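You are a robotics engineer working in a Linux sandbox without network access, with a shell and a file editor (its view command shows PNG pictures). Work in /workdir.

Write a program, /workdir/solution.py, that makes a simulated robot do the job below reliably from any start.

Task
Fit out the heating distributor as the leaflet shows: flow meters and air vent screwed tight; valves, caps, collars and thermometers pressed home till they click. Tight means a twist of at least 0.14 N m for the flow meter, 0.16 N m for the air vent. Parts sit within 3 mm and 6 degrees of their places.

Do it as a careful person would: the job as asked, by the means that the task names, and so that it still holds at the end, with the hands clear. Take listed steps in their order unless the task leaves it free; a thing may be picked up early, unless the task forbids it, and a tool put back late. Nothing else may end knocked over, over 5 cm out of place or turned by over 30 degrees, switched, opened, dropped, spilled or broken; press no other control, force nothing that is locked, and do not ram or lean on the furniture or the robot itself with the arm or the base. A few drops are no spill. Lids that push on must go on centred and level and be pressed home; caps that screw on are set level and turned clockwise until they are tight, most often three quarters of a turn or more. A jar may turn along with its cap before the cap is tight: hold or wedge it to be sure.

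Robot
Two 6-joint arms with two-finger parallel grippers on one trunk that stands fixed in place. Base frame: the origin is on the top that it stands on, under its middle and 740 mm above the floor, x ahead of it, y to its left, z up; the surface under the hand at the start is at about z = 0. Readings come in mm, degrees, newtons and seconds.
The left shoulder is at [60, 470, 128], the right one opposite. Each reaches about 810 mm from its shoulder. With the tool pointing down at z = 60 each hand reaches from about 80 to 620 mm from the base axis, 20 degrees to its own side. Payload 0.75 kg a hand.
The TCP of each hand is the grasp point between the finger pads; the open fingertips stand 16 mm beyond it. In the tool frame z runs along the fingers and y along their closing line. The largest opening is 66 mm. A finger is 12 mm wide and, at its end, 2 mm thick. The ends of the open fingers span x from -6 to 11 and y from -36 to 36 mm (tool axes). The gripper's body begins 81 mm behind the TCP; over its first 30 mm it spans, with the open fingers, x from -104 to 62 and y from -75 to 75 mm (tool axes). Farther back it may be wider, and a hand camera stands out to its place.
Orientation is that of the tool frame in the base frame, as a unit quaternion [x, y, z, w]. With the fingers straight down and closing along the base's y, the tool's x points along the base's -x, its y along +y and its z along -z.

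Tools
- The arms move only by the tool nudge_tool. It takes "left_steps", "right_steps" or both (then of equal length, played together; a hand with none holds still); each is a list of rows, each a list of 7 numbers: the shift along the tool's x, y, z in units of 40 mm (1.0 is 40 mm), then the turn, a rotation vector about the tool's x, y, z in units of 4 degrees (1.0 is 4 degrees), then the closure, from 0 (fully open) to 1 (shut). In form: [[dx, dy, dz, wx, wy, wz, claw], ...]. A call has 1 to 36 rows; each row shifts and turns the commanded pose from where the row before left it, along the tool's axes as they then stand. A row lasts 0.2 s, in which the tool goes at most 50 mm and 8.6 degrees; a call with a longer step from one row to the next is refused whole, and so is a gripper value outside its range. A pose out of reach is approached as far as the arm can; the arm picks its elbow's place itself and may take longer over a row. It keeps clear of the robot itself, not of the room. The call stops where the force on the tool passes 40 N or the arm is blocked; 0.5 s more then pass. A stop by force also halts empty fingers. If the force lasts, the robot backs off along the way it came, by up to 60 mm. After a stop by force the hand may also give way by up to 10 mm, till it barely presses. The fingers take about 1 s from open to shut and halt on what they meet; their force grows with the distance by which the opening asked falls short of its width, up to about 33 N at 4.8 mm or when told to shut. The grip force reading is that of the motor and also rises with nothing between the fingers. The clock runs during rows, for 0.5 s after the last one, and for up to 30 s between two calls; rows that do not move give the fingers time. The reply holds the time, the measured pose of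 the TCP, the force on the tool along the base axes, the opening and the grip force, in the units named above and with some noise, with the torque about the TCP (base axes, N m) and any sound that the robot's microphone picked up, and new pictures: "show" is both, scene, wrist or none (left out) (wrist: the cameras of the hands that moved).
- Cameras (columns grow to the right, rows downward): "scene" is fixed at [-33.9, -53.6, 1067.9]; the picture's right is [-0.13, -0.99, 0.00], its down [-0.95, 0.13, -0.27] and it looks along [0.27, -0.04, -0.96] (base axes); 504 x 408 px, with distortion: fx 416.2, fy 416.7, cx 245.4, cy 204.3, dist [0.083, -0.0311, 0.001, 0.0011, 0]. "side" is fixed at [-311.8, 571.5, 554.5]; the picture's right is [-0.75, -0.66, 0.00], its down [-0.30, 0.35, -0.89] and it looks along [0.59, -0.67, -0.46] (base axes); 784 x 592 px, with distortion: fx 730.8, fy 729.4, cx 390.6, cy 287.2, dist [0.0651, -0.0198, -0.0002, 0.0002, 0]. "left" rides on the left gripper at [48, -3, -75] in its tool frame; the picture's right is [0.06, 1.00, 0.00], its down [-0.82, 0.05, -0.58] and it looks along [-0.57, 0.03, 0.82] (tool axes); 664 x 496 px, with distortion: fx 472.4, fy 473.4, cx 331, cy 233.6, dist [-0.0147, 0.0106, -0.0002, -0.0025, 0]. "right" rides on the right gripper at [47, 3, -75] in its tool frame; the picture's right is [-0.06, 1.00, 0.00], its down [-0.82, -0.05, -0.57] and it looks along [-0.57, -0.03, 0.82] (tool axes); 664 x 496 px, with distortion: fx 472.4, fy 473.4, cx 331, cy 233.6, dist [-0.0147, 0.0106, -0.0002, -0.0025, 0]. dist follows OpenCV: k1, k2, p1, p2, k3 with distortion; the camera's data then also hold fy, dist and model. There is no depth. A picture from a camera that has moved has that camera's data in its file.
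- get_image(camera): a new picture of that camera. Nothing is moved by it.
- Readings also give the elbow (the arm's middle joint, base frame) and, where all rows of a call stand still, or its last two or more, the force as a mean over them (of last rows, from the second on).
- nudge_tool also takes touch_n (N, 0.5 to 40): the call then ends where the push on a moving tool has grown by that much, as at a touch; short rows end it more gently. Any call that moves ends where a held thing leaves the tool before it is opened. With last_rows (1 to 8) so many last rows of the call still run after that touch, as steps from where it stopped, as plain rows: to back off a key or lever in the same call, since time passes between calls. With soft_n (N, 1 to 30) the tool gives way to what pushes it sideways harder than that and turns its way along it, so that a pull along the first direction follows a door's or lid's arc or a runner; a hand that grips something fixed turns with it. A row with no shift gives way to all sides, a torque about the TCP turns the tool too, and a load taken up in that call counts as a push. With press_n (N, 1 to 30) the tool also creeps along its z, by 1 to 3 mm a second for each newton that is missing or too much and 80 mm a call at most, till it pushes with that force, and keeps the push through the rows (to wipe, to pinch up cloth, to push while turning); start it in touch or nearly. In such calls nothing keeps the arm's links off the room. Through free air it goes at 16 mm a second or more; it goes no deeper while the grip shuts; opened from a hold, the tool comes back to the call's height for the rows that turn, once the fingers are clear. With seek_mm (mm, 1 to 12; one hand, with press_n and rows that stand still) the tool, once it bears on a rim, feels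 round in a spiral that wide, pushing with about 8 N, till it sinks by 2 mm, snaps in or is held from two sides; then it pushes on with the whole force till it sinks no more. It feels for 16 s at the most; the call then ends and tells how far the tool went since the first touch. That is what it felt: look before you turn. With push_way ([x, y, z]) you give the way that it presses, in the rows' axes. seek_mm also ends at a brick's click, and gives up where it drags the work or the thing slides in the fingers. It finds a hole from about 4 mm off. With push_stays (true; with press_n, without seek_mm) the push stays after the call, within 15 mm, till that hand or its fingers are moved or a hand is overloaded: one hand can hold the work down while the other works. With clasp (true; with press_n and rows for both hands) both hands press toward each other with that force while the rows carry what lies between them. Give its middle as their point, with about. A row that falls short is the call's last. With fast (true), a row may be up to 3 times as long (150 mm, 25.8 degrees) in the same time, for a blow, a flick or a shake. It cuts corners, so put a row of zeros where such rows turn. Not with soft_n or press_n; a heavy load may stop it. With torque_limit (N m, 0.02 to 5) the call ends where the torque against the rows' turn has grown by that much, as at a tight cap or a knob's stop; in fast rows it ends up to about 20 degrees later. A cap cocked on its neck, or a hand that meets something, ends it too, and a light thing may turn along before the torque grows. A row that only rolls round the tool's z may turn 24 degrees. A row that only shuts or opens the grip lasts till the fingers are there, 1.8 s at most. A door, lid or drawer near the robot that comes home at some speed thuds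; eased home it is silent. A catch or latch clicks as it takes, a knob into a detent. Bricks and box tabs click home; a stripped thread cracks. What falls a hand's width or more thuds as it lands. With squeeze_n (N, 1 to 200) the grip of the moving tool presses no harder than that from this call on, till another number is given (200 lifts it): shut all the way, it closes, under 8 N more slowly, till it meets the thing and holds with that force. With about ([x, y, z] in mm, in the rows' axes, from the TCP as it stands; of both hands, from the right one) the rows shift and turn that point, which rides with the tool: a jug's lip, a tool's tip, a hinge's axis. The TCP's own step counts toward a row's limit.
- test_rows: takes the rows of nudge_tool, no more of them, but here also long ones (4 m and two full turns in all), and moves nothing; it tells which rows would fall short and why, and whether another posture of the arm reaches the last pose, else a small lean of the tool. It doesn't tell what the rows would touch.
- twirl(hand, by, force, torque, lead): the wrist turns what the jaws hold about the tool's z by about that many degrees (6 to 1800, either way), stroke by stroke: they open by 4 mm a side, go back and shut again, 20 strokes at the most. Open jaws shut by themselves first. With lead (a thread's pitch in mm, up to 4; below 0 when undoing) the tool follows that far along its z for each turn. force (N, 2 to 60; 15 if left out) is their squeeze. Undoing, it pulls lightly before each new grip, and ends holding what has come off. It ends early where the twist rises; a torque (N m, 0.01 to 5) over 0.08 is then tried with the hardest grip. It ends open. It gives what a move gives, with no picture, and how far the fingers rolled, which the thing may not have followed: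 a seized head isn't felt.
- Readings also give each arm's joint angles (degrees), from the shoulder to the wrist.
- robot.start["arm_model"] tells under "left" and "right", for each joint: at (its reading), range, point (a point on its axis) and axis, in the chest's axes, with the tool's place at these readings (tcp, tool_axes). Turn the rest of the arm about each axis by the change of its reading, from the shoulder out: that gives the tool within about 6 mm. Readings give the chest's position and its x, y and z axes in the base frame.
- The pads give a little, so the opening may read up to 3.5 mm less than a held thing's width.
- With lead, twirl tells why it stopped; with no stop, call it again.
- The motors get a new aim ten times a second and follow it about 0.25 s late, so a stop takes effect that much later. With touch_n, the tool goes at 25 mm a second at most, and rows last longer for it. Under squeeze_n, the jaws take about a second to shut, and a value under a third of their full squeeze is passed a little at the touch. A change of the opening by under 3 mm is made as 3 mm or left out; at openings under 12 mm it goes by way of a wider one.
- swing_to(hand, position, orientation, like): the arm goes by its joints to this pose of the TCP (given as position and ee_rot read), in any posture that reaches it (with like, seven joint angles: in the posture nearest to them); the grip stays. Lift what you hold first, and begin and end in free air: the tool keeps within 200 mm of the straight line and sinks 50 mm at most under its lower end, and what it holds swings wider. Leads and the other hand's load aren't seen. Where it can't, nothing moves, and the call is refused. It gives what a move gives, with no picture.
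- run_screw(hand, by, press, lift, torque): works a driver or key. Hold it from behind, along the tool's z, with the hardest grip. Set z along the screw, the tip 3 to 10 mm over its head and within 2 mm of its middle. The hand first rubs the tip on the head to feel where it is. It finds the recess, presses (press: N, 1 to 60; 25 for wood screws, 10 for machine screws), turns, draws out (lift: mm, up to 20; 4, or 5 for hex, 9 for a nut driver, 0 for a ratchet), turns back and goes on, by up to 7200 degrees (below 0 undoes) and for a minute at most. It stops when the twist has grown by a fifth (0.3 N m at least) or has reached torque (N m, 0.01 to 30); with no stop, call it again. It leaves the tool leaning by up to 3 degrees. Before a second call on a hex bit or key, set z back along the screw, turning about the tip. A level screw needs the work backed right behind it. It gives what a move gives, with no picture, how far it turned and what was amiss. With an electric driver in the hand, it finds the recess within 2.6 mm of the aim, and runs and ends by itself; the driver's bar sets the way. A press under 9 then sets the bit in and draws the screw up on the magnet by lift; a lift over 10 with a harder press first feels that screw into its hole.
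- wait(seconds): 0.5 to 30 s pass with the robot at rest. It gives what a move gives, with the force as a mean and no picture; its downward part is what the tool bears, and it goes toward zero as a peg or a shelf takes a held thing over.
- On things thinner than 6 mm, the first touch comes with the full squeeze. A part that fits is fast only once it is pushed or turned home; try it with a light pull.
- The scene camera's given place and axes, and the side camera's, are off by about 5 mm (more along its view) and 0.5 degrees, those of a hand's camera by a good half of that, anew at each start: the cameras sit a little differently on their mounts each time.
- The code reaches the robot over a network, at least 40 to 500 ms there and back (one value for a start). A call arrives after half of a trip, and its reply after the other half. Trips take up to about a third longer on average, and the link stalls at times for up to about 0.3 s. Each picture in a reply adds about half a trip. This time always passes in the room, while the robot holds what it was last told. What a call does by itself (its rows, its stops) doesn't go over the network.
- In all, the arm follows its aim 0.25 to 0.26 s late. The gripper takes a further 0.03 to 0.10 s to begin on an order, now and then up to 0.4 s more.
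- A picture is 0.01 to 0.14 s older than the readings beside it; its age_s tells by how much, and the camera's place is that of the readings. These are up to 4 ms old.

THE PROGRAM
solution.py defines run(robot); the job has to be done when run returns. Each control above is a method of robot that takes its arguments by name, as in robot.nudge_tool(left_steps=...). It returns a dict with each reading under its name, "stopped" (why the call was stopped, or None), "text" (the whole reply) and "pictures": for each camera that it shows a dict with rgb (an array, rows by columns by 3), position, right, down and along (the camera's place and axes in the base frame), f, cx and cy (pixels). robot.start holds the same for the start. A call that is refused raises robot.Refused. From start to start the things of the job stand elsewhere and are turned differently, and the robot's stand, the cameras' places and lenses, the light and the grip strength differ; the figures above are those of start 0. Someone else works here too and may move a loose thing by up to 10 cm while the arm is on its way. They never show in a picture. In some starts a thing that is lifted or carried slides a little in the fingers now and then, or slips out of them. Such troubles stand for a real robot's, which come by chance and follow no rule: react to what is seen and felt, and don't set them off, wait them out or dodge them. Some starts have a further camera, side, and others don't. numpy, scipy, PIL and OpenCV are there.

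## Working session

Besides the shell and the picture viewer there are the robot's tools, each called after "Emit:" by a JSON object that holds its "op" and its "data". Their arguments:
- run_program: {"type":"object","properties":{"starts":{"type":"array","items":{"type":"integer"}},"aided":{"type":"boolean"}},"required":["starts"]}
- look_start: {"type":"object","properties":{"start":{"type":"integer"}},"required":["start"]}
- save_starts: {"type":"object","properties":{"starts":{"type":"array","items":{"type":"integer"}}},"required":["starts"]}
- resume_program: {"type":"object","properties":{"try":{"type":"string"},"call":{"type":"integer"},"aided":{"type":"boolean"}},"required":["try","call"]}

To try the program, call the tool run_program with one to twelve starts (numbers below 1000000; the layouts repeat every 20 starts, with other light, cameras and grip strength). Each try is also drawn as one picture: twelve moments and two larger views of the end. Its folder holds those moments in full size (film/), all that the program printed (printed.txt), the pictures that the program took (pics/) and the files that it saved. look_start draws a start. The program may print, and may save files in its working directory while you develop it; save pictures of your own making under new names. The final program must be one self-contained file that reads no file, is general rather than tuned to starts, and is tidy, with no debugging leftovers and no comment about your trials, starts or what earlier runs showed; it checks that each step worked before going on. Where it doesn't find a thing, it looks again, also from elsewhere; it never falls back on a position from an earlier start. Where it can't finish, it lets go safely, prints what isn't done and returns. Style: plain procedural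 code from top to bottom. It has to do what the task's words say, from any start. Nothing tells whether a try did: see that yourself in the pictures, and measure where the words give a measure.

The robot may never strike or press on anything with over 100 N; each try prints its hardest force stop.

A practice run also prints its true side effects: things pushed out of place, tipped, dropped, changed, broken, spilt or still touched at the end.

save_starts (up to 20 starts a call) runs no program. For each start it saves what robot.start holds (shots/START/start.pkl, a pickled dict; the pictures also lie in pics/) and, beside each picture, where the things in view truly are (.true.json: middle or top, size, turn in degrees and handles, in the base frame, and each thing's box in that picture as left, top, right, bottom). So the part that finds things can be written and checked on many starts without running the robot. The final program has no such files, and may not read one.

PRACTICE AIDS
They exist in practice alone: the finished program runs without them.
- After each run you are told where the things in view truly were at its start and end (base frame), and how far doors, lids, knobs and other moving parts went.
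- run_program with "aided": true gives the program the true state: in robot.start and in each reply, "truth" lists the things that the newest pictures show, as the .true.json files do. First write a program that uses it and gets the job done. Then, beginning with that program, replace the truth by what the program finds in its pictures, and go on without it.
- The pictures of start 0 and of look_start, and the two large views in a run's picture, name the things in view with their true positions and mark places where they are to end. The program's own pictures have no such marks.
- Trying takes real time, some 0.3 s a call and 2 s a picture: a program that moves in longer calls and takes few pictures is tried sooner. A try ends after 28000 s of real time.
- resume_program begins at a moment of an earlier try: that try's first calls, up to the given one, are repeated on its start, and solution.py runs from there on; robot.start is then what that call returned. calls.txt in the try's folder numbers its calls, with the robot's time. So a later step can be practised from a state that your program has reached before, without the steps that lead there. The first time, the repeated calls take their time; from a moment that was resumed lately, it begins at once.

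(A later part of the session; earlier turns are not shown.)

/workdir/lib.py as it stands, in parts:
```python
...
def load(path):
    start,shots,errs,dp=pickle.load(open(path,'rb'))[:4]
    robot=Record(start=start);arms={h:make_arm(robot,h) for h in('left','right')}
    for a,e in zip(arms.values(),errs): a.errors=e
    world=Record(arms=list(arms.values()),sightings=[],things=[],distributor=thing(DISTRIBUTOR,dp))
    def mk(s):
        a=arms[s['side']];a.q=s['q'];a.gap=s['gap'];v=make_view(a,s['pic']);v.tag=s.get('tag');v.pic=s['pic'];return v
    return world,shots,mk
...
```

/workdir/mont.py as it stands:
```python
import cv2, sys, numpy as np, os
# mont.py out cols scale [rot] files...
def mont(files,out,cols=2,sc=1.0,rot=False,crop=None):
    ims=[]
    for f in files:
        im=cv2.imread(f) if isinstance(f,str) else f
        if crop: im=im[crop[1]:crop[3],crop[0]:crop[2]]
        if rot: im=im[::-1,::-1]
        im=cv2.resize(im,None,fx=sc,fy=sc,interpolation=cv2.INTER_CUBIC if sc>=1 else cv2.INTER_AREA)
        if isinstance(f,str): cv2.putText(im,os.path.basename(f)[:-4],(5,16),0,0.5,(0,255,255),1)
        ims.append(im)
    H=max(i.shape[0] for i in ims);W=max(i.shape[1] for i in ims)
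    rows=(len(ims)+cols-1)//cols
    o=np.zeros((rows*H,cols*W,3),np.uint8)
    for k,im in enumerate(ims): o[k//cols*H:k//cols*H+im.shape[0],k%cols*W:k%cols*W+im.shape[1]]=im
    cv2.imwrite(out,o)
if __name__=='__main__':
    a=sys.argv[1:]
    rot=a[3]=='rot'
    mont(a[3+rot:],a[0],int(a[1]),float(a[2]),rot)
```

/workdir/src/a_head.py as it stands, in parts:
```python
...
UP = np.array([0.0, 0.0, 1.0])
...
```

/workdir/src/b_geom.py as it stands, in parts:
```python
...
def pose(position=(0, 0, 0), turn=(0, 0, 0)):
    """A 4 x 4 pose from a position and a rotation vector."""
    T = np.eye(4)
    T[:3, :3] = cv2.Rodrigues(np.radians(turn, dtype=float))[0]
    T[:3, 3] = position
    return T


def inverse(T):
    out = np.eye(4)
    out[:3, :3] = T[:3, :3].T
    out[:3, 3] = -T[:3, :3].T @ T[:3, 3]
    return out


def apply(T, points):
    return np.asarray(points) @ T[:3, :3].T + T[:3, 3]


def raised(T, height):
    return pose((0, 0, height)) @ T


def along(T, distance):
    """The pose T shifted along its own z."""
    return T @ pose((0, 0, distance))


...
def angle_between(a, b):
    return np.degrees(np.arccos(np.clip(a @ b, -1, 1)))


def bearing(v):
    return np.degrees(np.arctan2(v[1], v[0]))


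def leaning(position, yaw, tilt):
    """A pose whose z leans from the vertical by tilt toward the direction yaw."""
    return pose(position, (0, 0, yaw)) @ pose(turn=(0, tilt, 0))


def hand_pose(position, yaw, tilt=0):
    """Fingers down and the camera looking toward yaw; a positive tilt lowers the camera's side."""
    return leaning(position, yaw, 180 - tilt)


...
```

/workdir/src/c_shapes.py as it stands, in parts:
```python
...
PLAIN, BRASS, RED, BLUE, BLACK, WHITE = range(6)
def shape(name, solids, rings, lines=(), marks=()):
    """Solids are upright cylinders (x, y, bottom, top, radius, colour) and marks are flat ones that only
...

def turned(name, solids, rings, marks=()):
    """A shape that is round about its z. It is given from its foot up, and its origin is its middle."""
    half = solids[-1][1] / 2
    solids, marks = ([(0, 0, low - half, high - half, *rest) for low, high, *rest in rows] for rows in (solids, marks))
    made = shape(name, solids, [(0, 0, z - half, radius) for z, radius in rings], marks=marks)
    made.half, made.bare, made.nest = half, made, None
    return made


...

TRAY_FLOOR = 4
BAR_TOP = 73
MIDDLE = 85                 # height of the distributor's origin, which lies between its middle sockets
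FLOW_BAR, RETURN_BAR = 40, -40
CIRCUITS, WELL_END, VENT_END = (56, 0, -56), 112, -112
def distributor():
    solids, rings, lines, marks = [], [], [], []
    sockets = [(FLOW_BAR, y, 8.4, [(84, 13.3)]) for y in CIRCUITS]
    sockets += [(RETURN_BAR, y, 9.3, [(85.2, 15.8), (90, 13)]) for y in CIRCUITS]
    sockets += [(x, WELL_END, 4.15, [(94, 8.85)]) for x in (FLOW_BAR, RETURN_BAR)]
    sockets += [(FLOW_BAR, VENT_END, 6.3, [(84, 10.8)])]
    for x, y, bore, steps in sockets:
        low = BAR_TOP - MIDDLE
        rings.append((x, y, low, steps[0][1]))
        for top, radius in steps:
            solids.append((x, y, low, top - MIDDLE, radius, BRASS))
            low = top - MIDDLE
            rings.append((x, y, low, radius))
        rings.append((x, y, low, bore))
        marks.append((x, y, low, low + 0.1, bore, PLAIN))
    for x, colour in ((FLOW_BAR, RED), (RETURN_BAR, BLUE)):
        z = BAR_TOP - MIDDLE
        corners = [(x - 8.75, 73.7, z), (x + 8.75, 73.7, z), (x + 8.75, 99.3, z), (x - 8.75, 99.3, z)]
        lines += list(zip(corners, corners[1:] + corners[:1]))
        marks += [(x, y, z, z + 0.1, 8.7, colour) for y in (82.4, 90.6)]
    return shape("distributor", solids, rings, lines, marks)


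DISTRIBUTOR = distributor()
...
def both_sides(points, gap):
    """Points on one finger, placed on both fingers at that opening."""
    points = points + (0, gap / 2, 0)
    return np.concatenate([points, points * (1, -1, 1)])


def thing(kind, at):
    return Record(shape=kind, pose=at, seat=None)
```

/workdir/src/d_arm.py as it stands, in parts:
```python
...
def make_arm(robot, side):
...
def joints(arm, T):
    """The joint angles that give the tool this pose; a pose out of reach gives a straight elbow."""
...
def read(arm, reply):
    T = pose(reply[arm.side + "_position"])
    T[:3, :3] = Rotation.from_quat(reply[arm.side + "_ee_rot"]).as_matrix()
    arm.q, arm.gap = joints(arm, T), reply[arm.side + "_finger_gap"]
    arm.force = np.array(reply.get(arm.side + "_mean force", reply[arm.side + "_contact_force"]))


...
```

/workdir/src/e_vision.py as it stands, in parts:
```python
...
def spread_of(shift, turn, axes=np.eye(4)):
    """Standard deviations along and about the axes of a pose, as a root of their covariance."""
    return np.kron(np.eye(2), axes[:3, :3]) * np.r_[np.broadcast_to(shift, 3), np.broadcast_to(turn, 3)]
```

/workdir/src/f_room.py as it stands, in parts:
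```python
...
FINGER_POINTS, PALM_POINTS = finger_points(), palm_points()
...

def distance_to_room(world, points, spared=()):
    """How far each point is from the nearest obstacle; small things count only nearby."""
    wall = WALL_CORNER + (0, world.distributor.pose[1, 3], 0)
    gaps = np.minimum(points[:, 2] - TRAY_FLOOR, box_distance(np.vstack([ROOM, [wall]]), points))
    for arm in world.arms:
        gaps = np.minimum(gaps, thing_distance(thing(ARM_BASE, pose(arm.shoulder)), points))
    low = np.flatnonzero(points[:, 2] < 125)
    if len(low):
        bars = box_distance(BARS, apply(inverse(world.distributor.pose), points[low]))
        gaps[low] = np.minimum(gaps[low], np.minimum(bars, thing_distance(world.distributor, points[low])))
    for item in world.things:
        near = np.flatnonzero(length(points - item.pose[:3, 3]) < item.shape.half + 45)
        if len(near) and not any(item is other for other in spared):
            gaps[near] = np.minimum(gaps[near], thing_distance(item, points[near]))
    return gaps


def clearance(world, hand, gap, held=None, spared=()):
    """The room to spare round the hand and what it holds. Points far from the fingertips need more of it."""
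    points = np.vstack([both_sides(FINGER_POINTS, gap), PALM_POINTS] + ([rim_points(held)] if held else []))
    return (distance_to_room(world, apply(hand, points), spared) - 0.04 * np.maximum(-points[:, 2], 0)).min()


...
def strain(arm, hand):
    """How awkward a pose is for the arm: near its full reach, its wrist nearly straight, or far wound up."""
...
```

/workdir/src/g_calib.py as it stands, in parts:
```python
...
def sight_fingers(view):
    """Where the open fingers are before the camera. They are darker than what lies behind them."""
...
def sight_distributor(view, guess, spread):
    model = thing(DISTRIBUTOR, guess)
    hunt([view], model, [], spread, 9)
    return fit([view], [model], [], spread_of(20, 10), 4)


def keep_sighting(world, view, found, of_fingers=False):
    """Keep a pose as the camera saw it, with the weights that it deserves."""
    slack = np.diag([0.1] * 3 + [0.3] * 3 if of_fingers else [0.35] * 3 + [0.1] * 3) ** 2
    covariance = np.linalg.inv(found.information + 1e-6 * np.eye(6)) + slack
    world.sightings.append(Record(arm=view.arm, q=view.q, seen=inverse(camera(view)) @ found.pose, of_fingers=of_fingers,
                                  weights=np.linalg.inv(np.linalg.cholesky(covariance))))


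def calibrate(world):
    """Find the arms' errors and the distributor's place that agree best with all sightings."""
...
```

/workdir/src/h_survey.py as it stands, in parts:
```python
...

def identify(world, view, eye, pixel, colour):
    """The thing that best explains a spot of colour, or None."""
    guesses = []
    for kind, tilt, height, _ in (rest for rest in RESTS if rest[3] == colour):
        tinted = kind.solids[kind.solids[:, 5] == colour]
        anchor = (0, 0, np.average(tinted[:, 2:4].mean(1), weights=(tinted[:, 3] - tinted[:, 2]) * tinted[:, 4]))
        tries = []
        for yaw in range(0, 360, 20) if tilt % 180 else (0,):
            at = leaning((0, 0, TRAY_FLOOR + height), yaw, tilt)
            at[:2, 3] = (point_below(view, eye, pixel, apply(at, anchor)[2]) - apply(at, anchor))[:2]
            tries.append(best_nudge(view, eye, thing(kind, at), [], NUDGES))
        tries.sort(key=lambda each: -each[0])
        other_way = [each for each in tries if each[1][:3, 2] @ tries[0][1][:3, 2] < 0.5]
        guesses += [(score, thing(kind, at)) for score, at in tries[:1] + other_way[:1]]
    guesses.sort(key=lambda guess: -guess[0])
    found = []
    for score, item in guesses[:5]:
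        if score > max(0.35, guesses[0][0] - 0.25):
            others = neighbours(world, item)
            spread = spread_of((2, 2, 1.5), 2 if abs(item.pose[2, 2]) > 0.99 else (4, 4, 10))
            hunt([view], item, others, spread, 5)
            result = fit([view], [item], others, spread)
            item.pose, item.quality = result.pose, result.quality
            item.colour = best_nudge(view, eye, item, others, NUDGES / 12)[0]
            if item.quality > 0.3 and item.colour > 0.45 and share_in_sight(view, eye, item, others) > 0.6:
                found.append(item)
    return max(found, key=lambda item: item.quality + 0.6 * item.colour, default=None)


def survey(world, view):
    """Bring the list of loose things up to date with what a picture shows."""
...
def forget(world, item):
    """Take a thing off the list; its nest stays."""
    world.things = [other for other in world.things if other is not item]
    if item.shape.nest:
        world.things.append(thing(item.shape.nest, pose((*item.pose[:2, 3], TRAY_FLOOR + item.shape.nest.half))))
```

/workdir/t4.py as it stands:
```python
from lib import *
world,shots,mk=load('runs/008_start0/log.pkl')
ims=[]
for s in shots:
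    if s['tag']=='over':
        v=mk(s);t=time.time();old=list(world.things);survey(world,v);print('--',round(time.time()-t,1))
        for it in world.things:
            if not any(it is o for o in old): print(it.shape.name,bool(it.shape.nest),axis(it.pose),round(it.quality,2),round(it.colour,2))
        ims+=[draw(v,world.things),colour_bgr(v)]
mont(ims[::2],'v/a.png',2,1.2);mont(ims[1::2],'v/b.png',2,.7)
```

```bash
cd /workdir; python - <<'E'
s=open('src/c_shapes.py').read()
a=s.index('def turned');b=s.index('TRAY_FLOOR = 4')
s=s[:a]+'''def turned(name, solids, rings, marks=(), grip=(0, 0)):
    """A shape that is round about its z. It is given from its foot up, and its origin is its middle.
    The fingers take it between the two heights of grip."""
    half = solids[-1][1] / 2
    solids, marks = ([(0, 0, low - half, high - half, *rest) for low, high, *rest in rows] for rows in (solids, marks))
    made = shape(name, solids, [(0, 0, z - half, radius) for z, radius in rings], marks=marks)
    made.half, made.width, made.grip = half, 2 * made.solids[:, 4].max(), np.subtract(grip, half)
    made.bare, made.nest = made, None
    return made


def thermometer(name, colour):
    return turned(name, [(0, 21.6, 3.7, PLAIN), (21.6, 31.6, 17.9, colour), (31.6, 33, 14, WHITE)],
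                  [(0, 3.7), (21.6, 17.9), (31.6, 17.9), (33, 14)], grip=(21.6, 31.6))


def nest(height, radius, bore):
    return turned("nest", [(0, height, radius, BLACK)], [(0, radius), (height, radius), (height, bore)],
                  [(height, height + 0.1, bore, PLAIN)])


def nested(part, ring, lift):
    """A part as it stands in its nest, with its foot that far over the tray."""
    down = ring.half - part.half - lift
    made = shape(part.name, np.vstack([ring.solids + (0, 0, down, down, 0, 0), part.solids]),
                 np.vstack([ring.rings[:2] + (0, 0, down, 0), part.rings]))
    made.half, made.bare, made.nest = part.half + lift, part, ring
    return made


FLOW_METER = turned("flow meter", [(0, 10, 7.85, BRASS), (10, 22, 13.4, BLACK), (22, 62, 7.5, PLAIN)],
                    [(0, 6.85), (1, 7.85), (10, 7.85), (10, 13.4), (22, 13.4), (22, 7.5), (33, 7.5), (39, 7.5),
                     (45, 7.5), (51, 7.5), (57, 7.5), (62, 7.2)], grip=(10, 22))
AIR_VENT = turned("air vent", [(0, 10, 5.7, BRASS), (10, 20, 9.5, BRASS), (20, 50, 14.9, BRASS), (50, 53, 13, BRASS),
                               (53, 61, 4.45, BLACK)],
                  [(0, 5.7), (20, 14.9), (50, 14.9), (53, 13), (53, 4.45), (61, 4.45)], grip=(27, 50))
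COLLAR = turned("collar", [(0, 12, 16.9, RED)], [(0, 16.75), (0, 14), (12, 16.9), (12, 8.1)],
                [(12, 12.1, 8.1, PLAIN), (-0.1, 0, 8.1, PLAIN)], grip=(0.5, 12))
VALVE = turned("valve insert", [(0, 18, 8.85, BRASS), (18, 28, 11.45, BRASS), (28, 34, 1.95, PLAIN)],
               [(0, 7.7), (5.2, 8.85), (6.7, 8.85), (11.2, 8.85), (12.7, 8.85), (18, 11.45), (28, 11.45), (34, 1.95)],
               grip=(18, 28))
CAP = turned("cap", [(0, 24.7, 16.2, BLUE), (24.7, 27, 14, BLUE)], [(0, 16.2), (0, 13.4), (24.7, 16), (27, 14)],
             grip=(5, 24.7))
RED_THERMOMETER = thermometer("red thermometer", RED)
BLUE_THERMOMETER = thermometer("blue thermometer", BLUE)
METER_NEST, VENT_NEST = nest(12, 12.7, 9.2), nest(12, 11, 7.5)
VALVE_NEST, STEM_NEST = nest(8, 13.7, 10.3), nest(22, 8.3, 5)

# The ways in which things rest on a tray: shape, tilt, height of the middle, the colour that gives them away,
# and how far the match has to exceed that of a more usual way.
RESTS = [(nested(FLOW_METER, METER_NEST, 2), 0, 33, BLACK, 0), (FLOW_METER, 99, 12, BRASS, 0), (FLOW_METER, 87, 15, BRASS, 0),
         (nested(AIR_VENT, VENT_NEST, 2), 0, 33, BRASS, 0), (AIR_VENT, 90, 15, BRASS, 0.05),
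         (nested(VALVE, VALVE_NEST, 0), 0, 17.5, BRASS, 0), (VALVE, 81, 12, BRASS, 0), (VALVE, 0, 17, BRASS, 0.05),
         (VALVE, 150, 16, BRASS, 0.1), (METER_NEST, 0, 6, BLACK, 0), (VALVE_NEST, 0, 4, BLACK, 0),
         (COLLAR, 0, 6, RED, 0), (COLLAR, 90, 17, RED, 0.1), (COLLAR, 180, 6, RED, 0.08),
         (CAP, 0, 13.5, BLUE, 0), (CAP, 90, 16, BLUE, 0.05), (CAP, 180, 13.5, BLUE, 0.08)]
for dial, tint in ((RED_THERMOMETER, RED), (BLUE_THERMOMETER, BLUE)):
    RESTS += [(nested(dial, STEM_NEST, 2), 0, 19, tint, 0), (dial, 56, 12, tint, 0.05), (dial, 90, 18, tint, 0.05),
              (dial, 180, 16.5, tint, 0.1)]

'''+s[b:]
s=s.replace('8.4, [(84, 13.3)]','8.5, [(84, 13.45)]').replace('9.3, [(85.2, 15.8), (90, 13)]','9.35, [(85.2, 15.9), (90, 13)]').replace('4.15, [(94, 8.85)]','4.25, [(94, 8.95)]').replace('6.3, [(84, 10.8)]','6.4, [(84, 10.9)]').replace('8.75','8.95').replace('73.7','73.5').replace('99.3','99.5')
open('src/c_shapes.py','w').write(s)
s=open('src/h_survey.py').read()
s=s.replace('for kind, tilt, height, _ in','for kind, tilt, height, _, rarity in').replace('guesses += [(score, thing(kind, at)) for','guesses += [(score - rarity, rarity, thing(kind, at)) for').replace('for score, item in guesses[:5]','for score, rarity, item in guesses[:5]')
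s=s.replace('spread = spread_of((2, 2, 1.5), 2 if abs(item.pose[2, 2]) > 0.99 else (4, 4, 10))','spread = resting_spread(item, 2)')
s=s.replace('found.append(item)','found.append((item.quality + 0.6 * item.colour - rarity, item))').replace('return max(found, key=lambda item: item.quality + 0.6 * item.colour, default=None)','return max(found, key=lambda each: each[0])[1] if found else None')
s=s.replace('def identify(','''def resting_spread(item, sideways):
    """How far a resting thing may be from where it is thought to be."""
    upright = abs(item.pose[2, 2]) > 0.99
    return spread_of((sideways, sideways, 0.7 if upright else 1.2), 0.5 if upright else (3, 3, 8))


def identify(''')
open('src/h_survey.py','w').write(s)
E
python t4.py
cat > t6.py <<'E'
from lib import *
world,shots,mk=load('runs/008_start0/log.pkl')
for s in shots:
    if s['tag']=='cal':
        v=mk(s);keep_sighting(world,v,sight_fingers(v),True);keep_sighting(world,v,sight_distributor(v,world.distributor.pose,spread_of(2,1)))
t=time.time();a=calibrate(world);print(time.time()-t,a.x[:19],a.x[19:38],a.x[38:],a.fun[42:].reshape(-1,12)[:,6:],sep='\n')
for s in shots:
    if s['tag']=='over': survey(world,mk(s))
open('k0.py','w').write(f'''
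ERR0={a.x.round(3).tolist()}
def known(robot):
    arms=[make_arm(robot,s) for s in('left','right')]
    arms[0].errors,arms[1].errors=np.array(ERR0[:19]),np.array(ERR0[19:38])
    for a,m in zip(arms,{[x.drawn_mount.round(5).tolist() for x in world.arms]}): a.drawn_mount=np.array(m)
    return Record(arms=arms,sightings=[],things=[thing(RESTS[k][0],np.array(T)) for k,T in {[([r[0] is it.shape for r in RESTS].index(True),it.pose.round(4).tolist()) for it in world.things]}],distributor=thing(DISTRIBUTOR,pose(ERR0[38:41],(0,0,ERR0[41]))))
''')
E
python t6.py
```

```text
-- 3.4
cap False [233.81 177.64  16.39  85.75   0.83] 0.56 0.89
cap False [290.42 278.99  16.49 -116.70   0.57] 0.65 0.92
blue thermometer True [402.08 264.46  21.76 153.07   1.12] 0.71 0.79
valve insert True [331.52 342.75  21.12  83.03   0.45] 0.63 0.83
valve insert False [318.72 229.57  13.38 -111.10  82.52] 0.58 0.78
nest False [331.29 186.39   7.14 120.95   1.11] 0.52 0.93
nest False [329.47 263.39   9.96 -147.16   1.51] 0.39 0.68
-- 1.5
cap False [260.15 343.54  15.81   9.41   1.84] 0.54 0.91
valve insert False [232.51 290.25  13.00 -160.62  78.34] 0.63 0.76
-- 5.7
collar False [253.81 -363.82   8.93  20.08   1.24] 0.67 0.94
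red thermometer True [394.42 -285.25  22.21 -112.99   0.70] 0.74 0.84
air vent True [394.98 -442.37  34.73 174.85   0.60] 0.6 0.78
flow meter False [304.55 -339.11  14.10  10.99  97.83] 0.5 0.81
flow meter False [322.82 -244.43  15.67  48.22  87.36] 0.55 0.75
nest False [324.11 -285.91  10.57 -175.81   1.17] 0.56 0.78
nest False [324.09 -363.38  10.93  68.45   0.70] 0.51 0.79
-- 1.7
collar False [240.18 -260.04   8.43  98.75   0.61] 0.75 0.94
collar False [253.54 -441.80   9.17 -121.51   0.34] 0.75 0.95
flow meter True [323.26 -441.61  36.18 167.59   1.01] 0.49 0.93
1.5343618392944336
[  0.40  -0.45   0.22  -0.55   1.22  -2.54   0.01   0.08   0.19   0.04  -0.01   1.04   1.25   0.59   0.69  -4.06   0.11   0.48   0.00]
[ -1.42  -0.30   0.14   4.02   1.57   1.39   0.01   0.01   0.03   0.16   0.03  -1.03   1.34   0.11  -0.03  -3.65   0.02  -0.17  -0.00]
[284.81 -48.81  84.72   0.08]
[[  0.10  -1.09  -0.33  -0.70   0.15   0.29]
 [ -0.06  -0.56   0.15  -0.33  -0.18  -0.62]
 [ -0.77   0.75  -0.28  -0.17   0.54  -0.45]
 [  0.76   0.60   0.27   0.52  -1.00   0.65]
 [ -0.25  -0.46   0.33   0.24   0.54  -0.26]
 [ -0.67  -0.03  -0.38   0.37   0.23   0.17]
 [  0.53   0.12  -0.02   0.13   0.01  -0.11]
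 [  0.61   0.25  -0.00  -0.82   0.29   0.58]
 [ -0.02  -0.79   0.71   0.30   0.30  -0.41]
 [ -0.76   0.29   0.45   0.59   0.17   0.37]
 [ -0.11   0.10  -0.71   0.02  -0.44  -0.43]
 [ -0.12   0.07   0.11  -0.12  -0.53   0.17]
 [  0.37   0.86  -0.11  -0.72   0.63  -0.45]
 [ -0.34   0.34  -0.67  -0.89  -0.73  -0.33]
 [  0.06   0.12   0.36   0.03   0.98  -0.21]
 [  0.32  -1.16  -0.31   0.26   0.77   1.09]]
```

```bash
cd /workdir; cat > src/i_plan.py <<'E'


# ---------------------------------------------------------------- seats and grasps

PAD = np.array([4.0, 0, 9.0])        # the middle of the finger pads, in the tool frame
TIPS = FINGER_POINTS[FINGER_POINTS[:, 2] > -10]


def seat(kind, x, y, mouth, home, twist=None):
    """A part's place on the distributor: its foot enters at the height mouth and ends at home."""
    return Record(shape=kind, x=x, y=y, mouth=mouth, home=home, twist=twist, part=None, done=False)


def leaflet():
    """The seats, step by step as the leaflet numbers them."""
    return [[seat(FLOW_METER, FLOW_BAR, y, 84, 74, 0.14) for y in CIRCUITS],
            [seat(AIR_VENT, FLOW_BAR, VENT_END, 84, 74, 0.16)],
            [seat(COLLAR, FLOW_BAR, y, 136, 86) for y in CIRCUITS],
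            [seat(VALVE, RETURN_BAR, y, 90, 72) for y in CIRCUITS[::-1]],
            [seat(CAP, RETURN_BAR, y, 106, 85.2) for y in CIRCUITS[::-1]],
            [seat(RED_THERMOMETER, FLOW_BAR, WELL_END, 94, 72.4), seat(BLUE_THERMOMETER, RETURN_BAR, WELL_END, 94, 72.4)]]


def seated(world, place, foot, spin=0):
    """The pose of a part over its seat, with its foot at that height."""
    return world.distributor.pose @ pose((place.x, place.y, foot + place.shape.half - MIDDLE), (0, 0, spin))


def grasp(kind, lean):
    """The hand in a part's frame, leaning by that much from the part's axis."""
    hand = hand_pose((0, 0, 0), 0, lean) @ pose(-PAD)
    if abs(lean) > 70:
        return raised(hand, kind.grip.mean())
    return raised(hand, kind.grip[0] + 1 - apply(hand, TIPS)[:, 2].min())


def cheapest(offers, room, enough=4.0):
    """Of offers (cost first), the one that is cheapest once a lack of room is counted in; or None."""
    best = None
    for offer in sorted((offer for offer in offers if np.isfinite(offer[0])), key=lambda offer: offer[0]):
        if best and offer[0] >= best[0]:
            break
        spare = room(*offer[1:])
        cost = offer[0] + 4 * (1 - min(spare, enough) / enough) ** 2
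        if spare > 0 and (best is None or cost < best[0]):
            best = (cost, *offer[1:])
    return best


def side_room(world, hand, gap, held=None, spared=()):
    """Like clearance, but the fingertips may come close to the tray."""
    above_tray = apply(hand, both_sides(TIPS, gap))[:, 2].min() - TRAY_FLOOR - 0.8
    return clearance(world, hand, gap, held, spared, floor=TRAY_FLOOR - 4) if above_tray > 0 else above_tray


def plan_setting(world, arm, place, in_hand):
    """The turn at which a part, held as in_hand, is best set into its seat: (cost, spin) or None."""
    held = thing(place.shape, in_hand)

    def hand(foot, spin):
        return seated(world, place, foot, spin) @ inverse(in_hand)

    def room(spin):
        return min(clearance(world, hand(place.mouth + 12, spin), place.shape.width, held) - 2,
                   *(clearance(world, hand(foot, spin), place.shape.width + 9) for foot in (place.mouth, deepest)))

    deepest = max(place.home, place.mouth - 20)
    return cheapest([(strain(arm, hand(place.mouth + 12, spin)) + 0.1 * strain(arm, hand(deepest, spin)), spin)
                     for spin in range(0, 360, 10)], room)


def grasps_of(world, arm, item, leans):
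    """Ways to take a thing: (cost, hand pose, opening), for each lean that has one."""
    kind, axis = item.shape.bare, item.pose[:3, 2]
    upright = abs(axis[2]) > 0.97
    frame = leaning(item.pose[:3, 3], bearing(axis), angle_between(axis, UP))

    def room(hand, gap):
        return min(side_room(world, along(hand, -back), gap, spared=[item]) + back / 10 for back in (0, 12, 30))

    ways = {}
    for lean in leans:
        offers = []
        for spin in range(0, 360, 15) if upright else (0, 180, 12, -12, 168, 192):
            hand = frame @ pose(turn=(0, 0, spin)) @ grasp(kind, lean)
            if hand[2, 2] < -0.6:
                askew = 0 if upright or spin % 180 == 0 else 1.5
                lift = max(0, TRAY_FLOOR + 1.3 - apply(hand, both_sides(TIPS, kind.width + 14))[:, 2].min())
                cost = strain(arm, hand) + askew + (lift / 3) ** 2 if lift < 5 else np.inf
                offers += [(cost + tight, raised(hand, lift), kind.width + spare) for spare, tight in ((14, 0), (7, 1))]
        ways[lean] = cheapest(offers, room)
    return {lean: way for lean, way in ways.items() if way}


def plan_move(world, item, place):
    """How best to bring a loose part to its seat in one go, or None."""
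    best = None
    for arm, lean in product(world.arms, sorted(range(-70, 71, 5), key=abs)):
        slant = (lean / 35) ** 2
        if best and slant > best.cost:
            continue
        taking = grasps_of(world, arm, item, [lean]).get(lean)
        setting = taking and plan_setting(world, arm, place, inverse(grasp(place.shape, lean)))
        if setting and (best is None or slant + taking[0] + setting[0] < best.cost):
            best = Record(cost=slant + taking[0] + setting[0], arm=arm, lean=lean, hand=taking[1], gap=taking[2], spin=setting[1])
    return best
E
python - <<'E'
s=open('/workdir/src/f_room.py').read()
s=s.replace('def distance_to_room(world, points, spared=()):','def distance_to_room(world, points, spared=(), floor=TRAY_FLOOR):').replace('points[:, 2] - TRAY_FLOOR','points[:, 2] - floor').replace('def clearance(world, hand, gap, held=None, spared=()):','def clearance(world, hand, gap, held=None, spared=(), floor=TRAY_FLOOR):').replace('apply(hand, points), spared)','apply(hand, points), spared, floor)')
open('/workdir/src/f_room.py','w').write(s)
E
cat > t7.py <<'E'
from lib import *
exec(open('k0.py').read())
start=pickle.load(open('shots/0/start.pkl','rb'));world=known(Record(start=start))
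for step in leaflet():
    for pl in step:
        t=time.time();opts=[(plan_move(world,it,pl),it) for it in world.things if it.shape.bare is pl.shape and not it.seat]
        for p,it in opts:
            print(pl.shape.name,pl.y,axis(it.pose),p and (round(p.cost,1),p.arm.side,p.lean,p.spin,round(p.gap),np.degrees(joints(p.arm,p.hand)).round(),np.degrees(joints(p.arm,seated(world,pl,pl.mouth,p.spin)@grasp(pl.shape,p.lean))).round()))
        print(round(time.time()-t,1))
        p,it=min(opts,key=lambda o:o[0].cost if o[0] else 1e9);forget(world,it);n=thing(pl.shape,seated(world,pl,pl.home));n.seat=pl;world.things.append(n)
E
python t7.py | sed 's/np.float64//; s/array//g; s/\.00//g'
```

```text
flow meter 56 [304.56 -338.98  14  10.97  97.77] ((11.9), 'right', -65, 190, 41, ([ 30,  31, 100,  -0,  84, -159]), ([ 80,  42,  83, -78,  60, -63]))
flow meter 56 [323.03 -244.47  17.64  48.01  85.15] None
flow meter 56 [323.33 -441.50  35.97 175.70   1.15] ((0.2), 'right', 10, 60, 41, ([  6,   2, 131,   1,  36,  -6]), ([ 61,  45,  52,  -0,  73,   1]))
1.0
flow meter 0 [304.56 -338.98  14  10.97  97.77] ((11.8), 'right', -65, 170, 41, ([ 30,  31, 100,  -0,  84, -159]), ([ 80,  43,  80, -69,  77, -59]))
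flow meter 0 [323.03 -244.47  17.64  48.01  85.15] None
0.9
flow meter -56 [323.03 -244.47  17.64  48.01  85.15] None
0.4
air vent -112 [394.92 -442.25  34.78 164.74   0] ((0.2), 'right', -10, 50, 44, ([ 11,  15, 111, -12,  51, -101]), ([ 49,  30,  72,  -0,  87,  -1]))
1.0
collar 56 [253.86 -363.64   9.08  23.35   1.15] ((0.4), 'right', 15, 60, 48, ([ 38,  -4, 140, -17,  36,  58]), ([ 61,  40,  53,  -0,  72,   1]))
collar 56 [240.19 -259.45   7.64 -41.57   0] ((0.8), 'right', 15, 60, 48, ([ 41,   6, 129,  20,  37, -68]), ([ 61,  40,  53,  -0,  72,   1]))
collar 56 [253.56 -441.70   9.70  81.57   0] ((0.7), 'right', 15, 60, 48, ([ -3,   3, 133,  14,  54, -139]), ([ 61,  40,  53,  -0,  72,   1]))
1.3
collar 0 [240.19 -259.45   7.64 -41.57   0] ((0.5), 'right', 5, 60, 48, ([ 48,   9, 125,   4,  42, -33]), ([ 58,  37,  57,   0,  81,  -2]))
collar 0 [253.56 -441.70   9.70  81.57   0] ((0.0), 'right', 5, 60, 48, ([  8,  -6, 141,  -0,  41,   2]), ([ 58,  37,  57,   0,  81,  -2]))
0.6
collar -56 [240.19 -259.45   7.64 -41.57   0] ((0.5), 'right', 0, 50, 48, ([ 50,  12, 122,   0,  47, -29]), ([ 54,  31,  66,  -0,  83,   4]))
0.5
valve insert -56 [331.48 342.92  20.95  89.12   0.81] ((1.0), 'left', 25, 290, 37, ([-37,   4, 130,  35,  34, -79]), ([-73,  46,  49,   1,  59,  -3]))
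valve insert -56 [318.66 229.81  13.66 -111.01  83.69] ((6.0), 'left', -55, 120, 37, ([-57,  33,  94,  24,  72, -138]), ([-77,  35,  84,  63,  16, 108]))
valve insert -56 [232.61 290.43  14.28 -160.24  78.37] ((1.3), 'left', 35, 290, 37, ([-84,  15, 134,  52,  57,  36]), ([-73,  40,  64,   2,  41,  -4]))
1.5
valve insert 0 [318.66 229.81  13.66 -111.01  83.69] ((4.2), 'left', -55, 130, 37, ([-57,  33,  94,  24,  72, -138]), ([-79,  28,  96,  78,  24,  86]))
valve insert 0 [232.61 290.43  14.28 -160.24  78.37] ((1.3), 'left', 35, 290, 37, ([-84,  15, 134,  52,  57,  36]), ([-71,  30,  80,   1,  35,  -1]))
1.3
valve insert 56 [318.66 229.81  13.66 -111.01  83.69] ((3.3), 'left', -55, 60, 37, ([-57,  33,  94,  24,  72, -138]), ([-49,  31,  90, -66,  58, -72]))
0.6
cap -56 [233.68 177.65  16.26  86.19   1.15] ((0.9), 'left', 25, 290, 46, ([-46,  15, 121, -39,  38,  93]), ([-73,  46,  49,   1,  60,  -3]))
cap -56 [290.32 279.11  16.59 -117.46   0.81] ((0.9), 'left', 25, 290, 46, ([-54,   8, 130,  40,  35, -88]), ([-73,  46,  49,   1,  60,  -3]))
cap -56 [260.17 343.65  17.64  -6.97   2.14] ((0.9), 'left', 25, 290, 46, ([-48,  -3, 140,  35,  35, -84]), ([-73,  46,  49,   1,  60,  -3]))
1.0
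cap 0 [233.68 177.65  16.26  86.19   1.15] ((0.2), 'left', 15, 290, 46, ([-53,  15, 118, -18,  36,  54]), ([-70,  41,  55,   0,  69,  -1]))
cap 0 [290.32 279.11  16.59 -117.46   0.81] ((0.2), 'left', 15, 290, 46, ([-34,   8, 126, -15,  35,  50]), ([-70,  41,  55,   0,  69,  -1]))
0.3
cap 56 [233.68 177.65  16.26  86.19   1.15] ((0.0), 'left', 5, 290, 46, ([-59,  18, 112,   0,  44, -11]), ([-68,  38,  60,  -0,  77,   2]))
0.1
red thermometer 112 [394.34 -285.23  22.91 -139.95   0.81] ((0.7), 'right', 25, 70, 50, ([ 37,  16, 114, -31,  34,  66]), ([ 63,  44,  52,   4,  59,  -9]))
0.9
blue thermometer 112 [402.31 264.94  21.71 -152.05   2.14] ((0.1), 'left', -5, 290, 50, ([-35,  26,  96,   8,  56,  97]), ([-66,  34,  65,   0,  86,   4]))
0.5
```

```bash
cd /workdir && ls && wc -l src/*.py && cat build.sh
```

```text
an1.py
an2.py
arm0.py
ba0.pkl
ba0.py
ba1.pkl
ba1.py
ba2.pkl
ba2.py
ba3.pkl
ba3.py
build.sh
cal0.pkl
cal0.py
dev.py
exp1.py
fing.py
k0.py
lib.py
mont.py
pics
runs
sheet.py
shots
solution.py
src
start0
t1.py
t2.pkl
t2.py
t3.py
t4.py
t5.py
t6.py
t7.py
v
x1.py
   21 src/a_head.py
   72 src/b_geom.py
  126 src/c_shapes.py
  165 src/d_arm.py
  228 src/e_vision.py
  132 src/f_room.py
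   79 src/g_calib.py
  121 src/h_survey.py
  106 src/i_plan.py
 1050 total
#!/bin/sh
# build.sh [extra files] : concatenates the sources into solution.py
cd /workdir; cat src/[a-y]_*.py "$@" > solution.py
```

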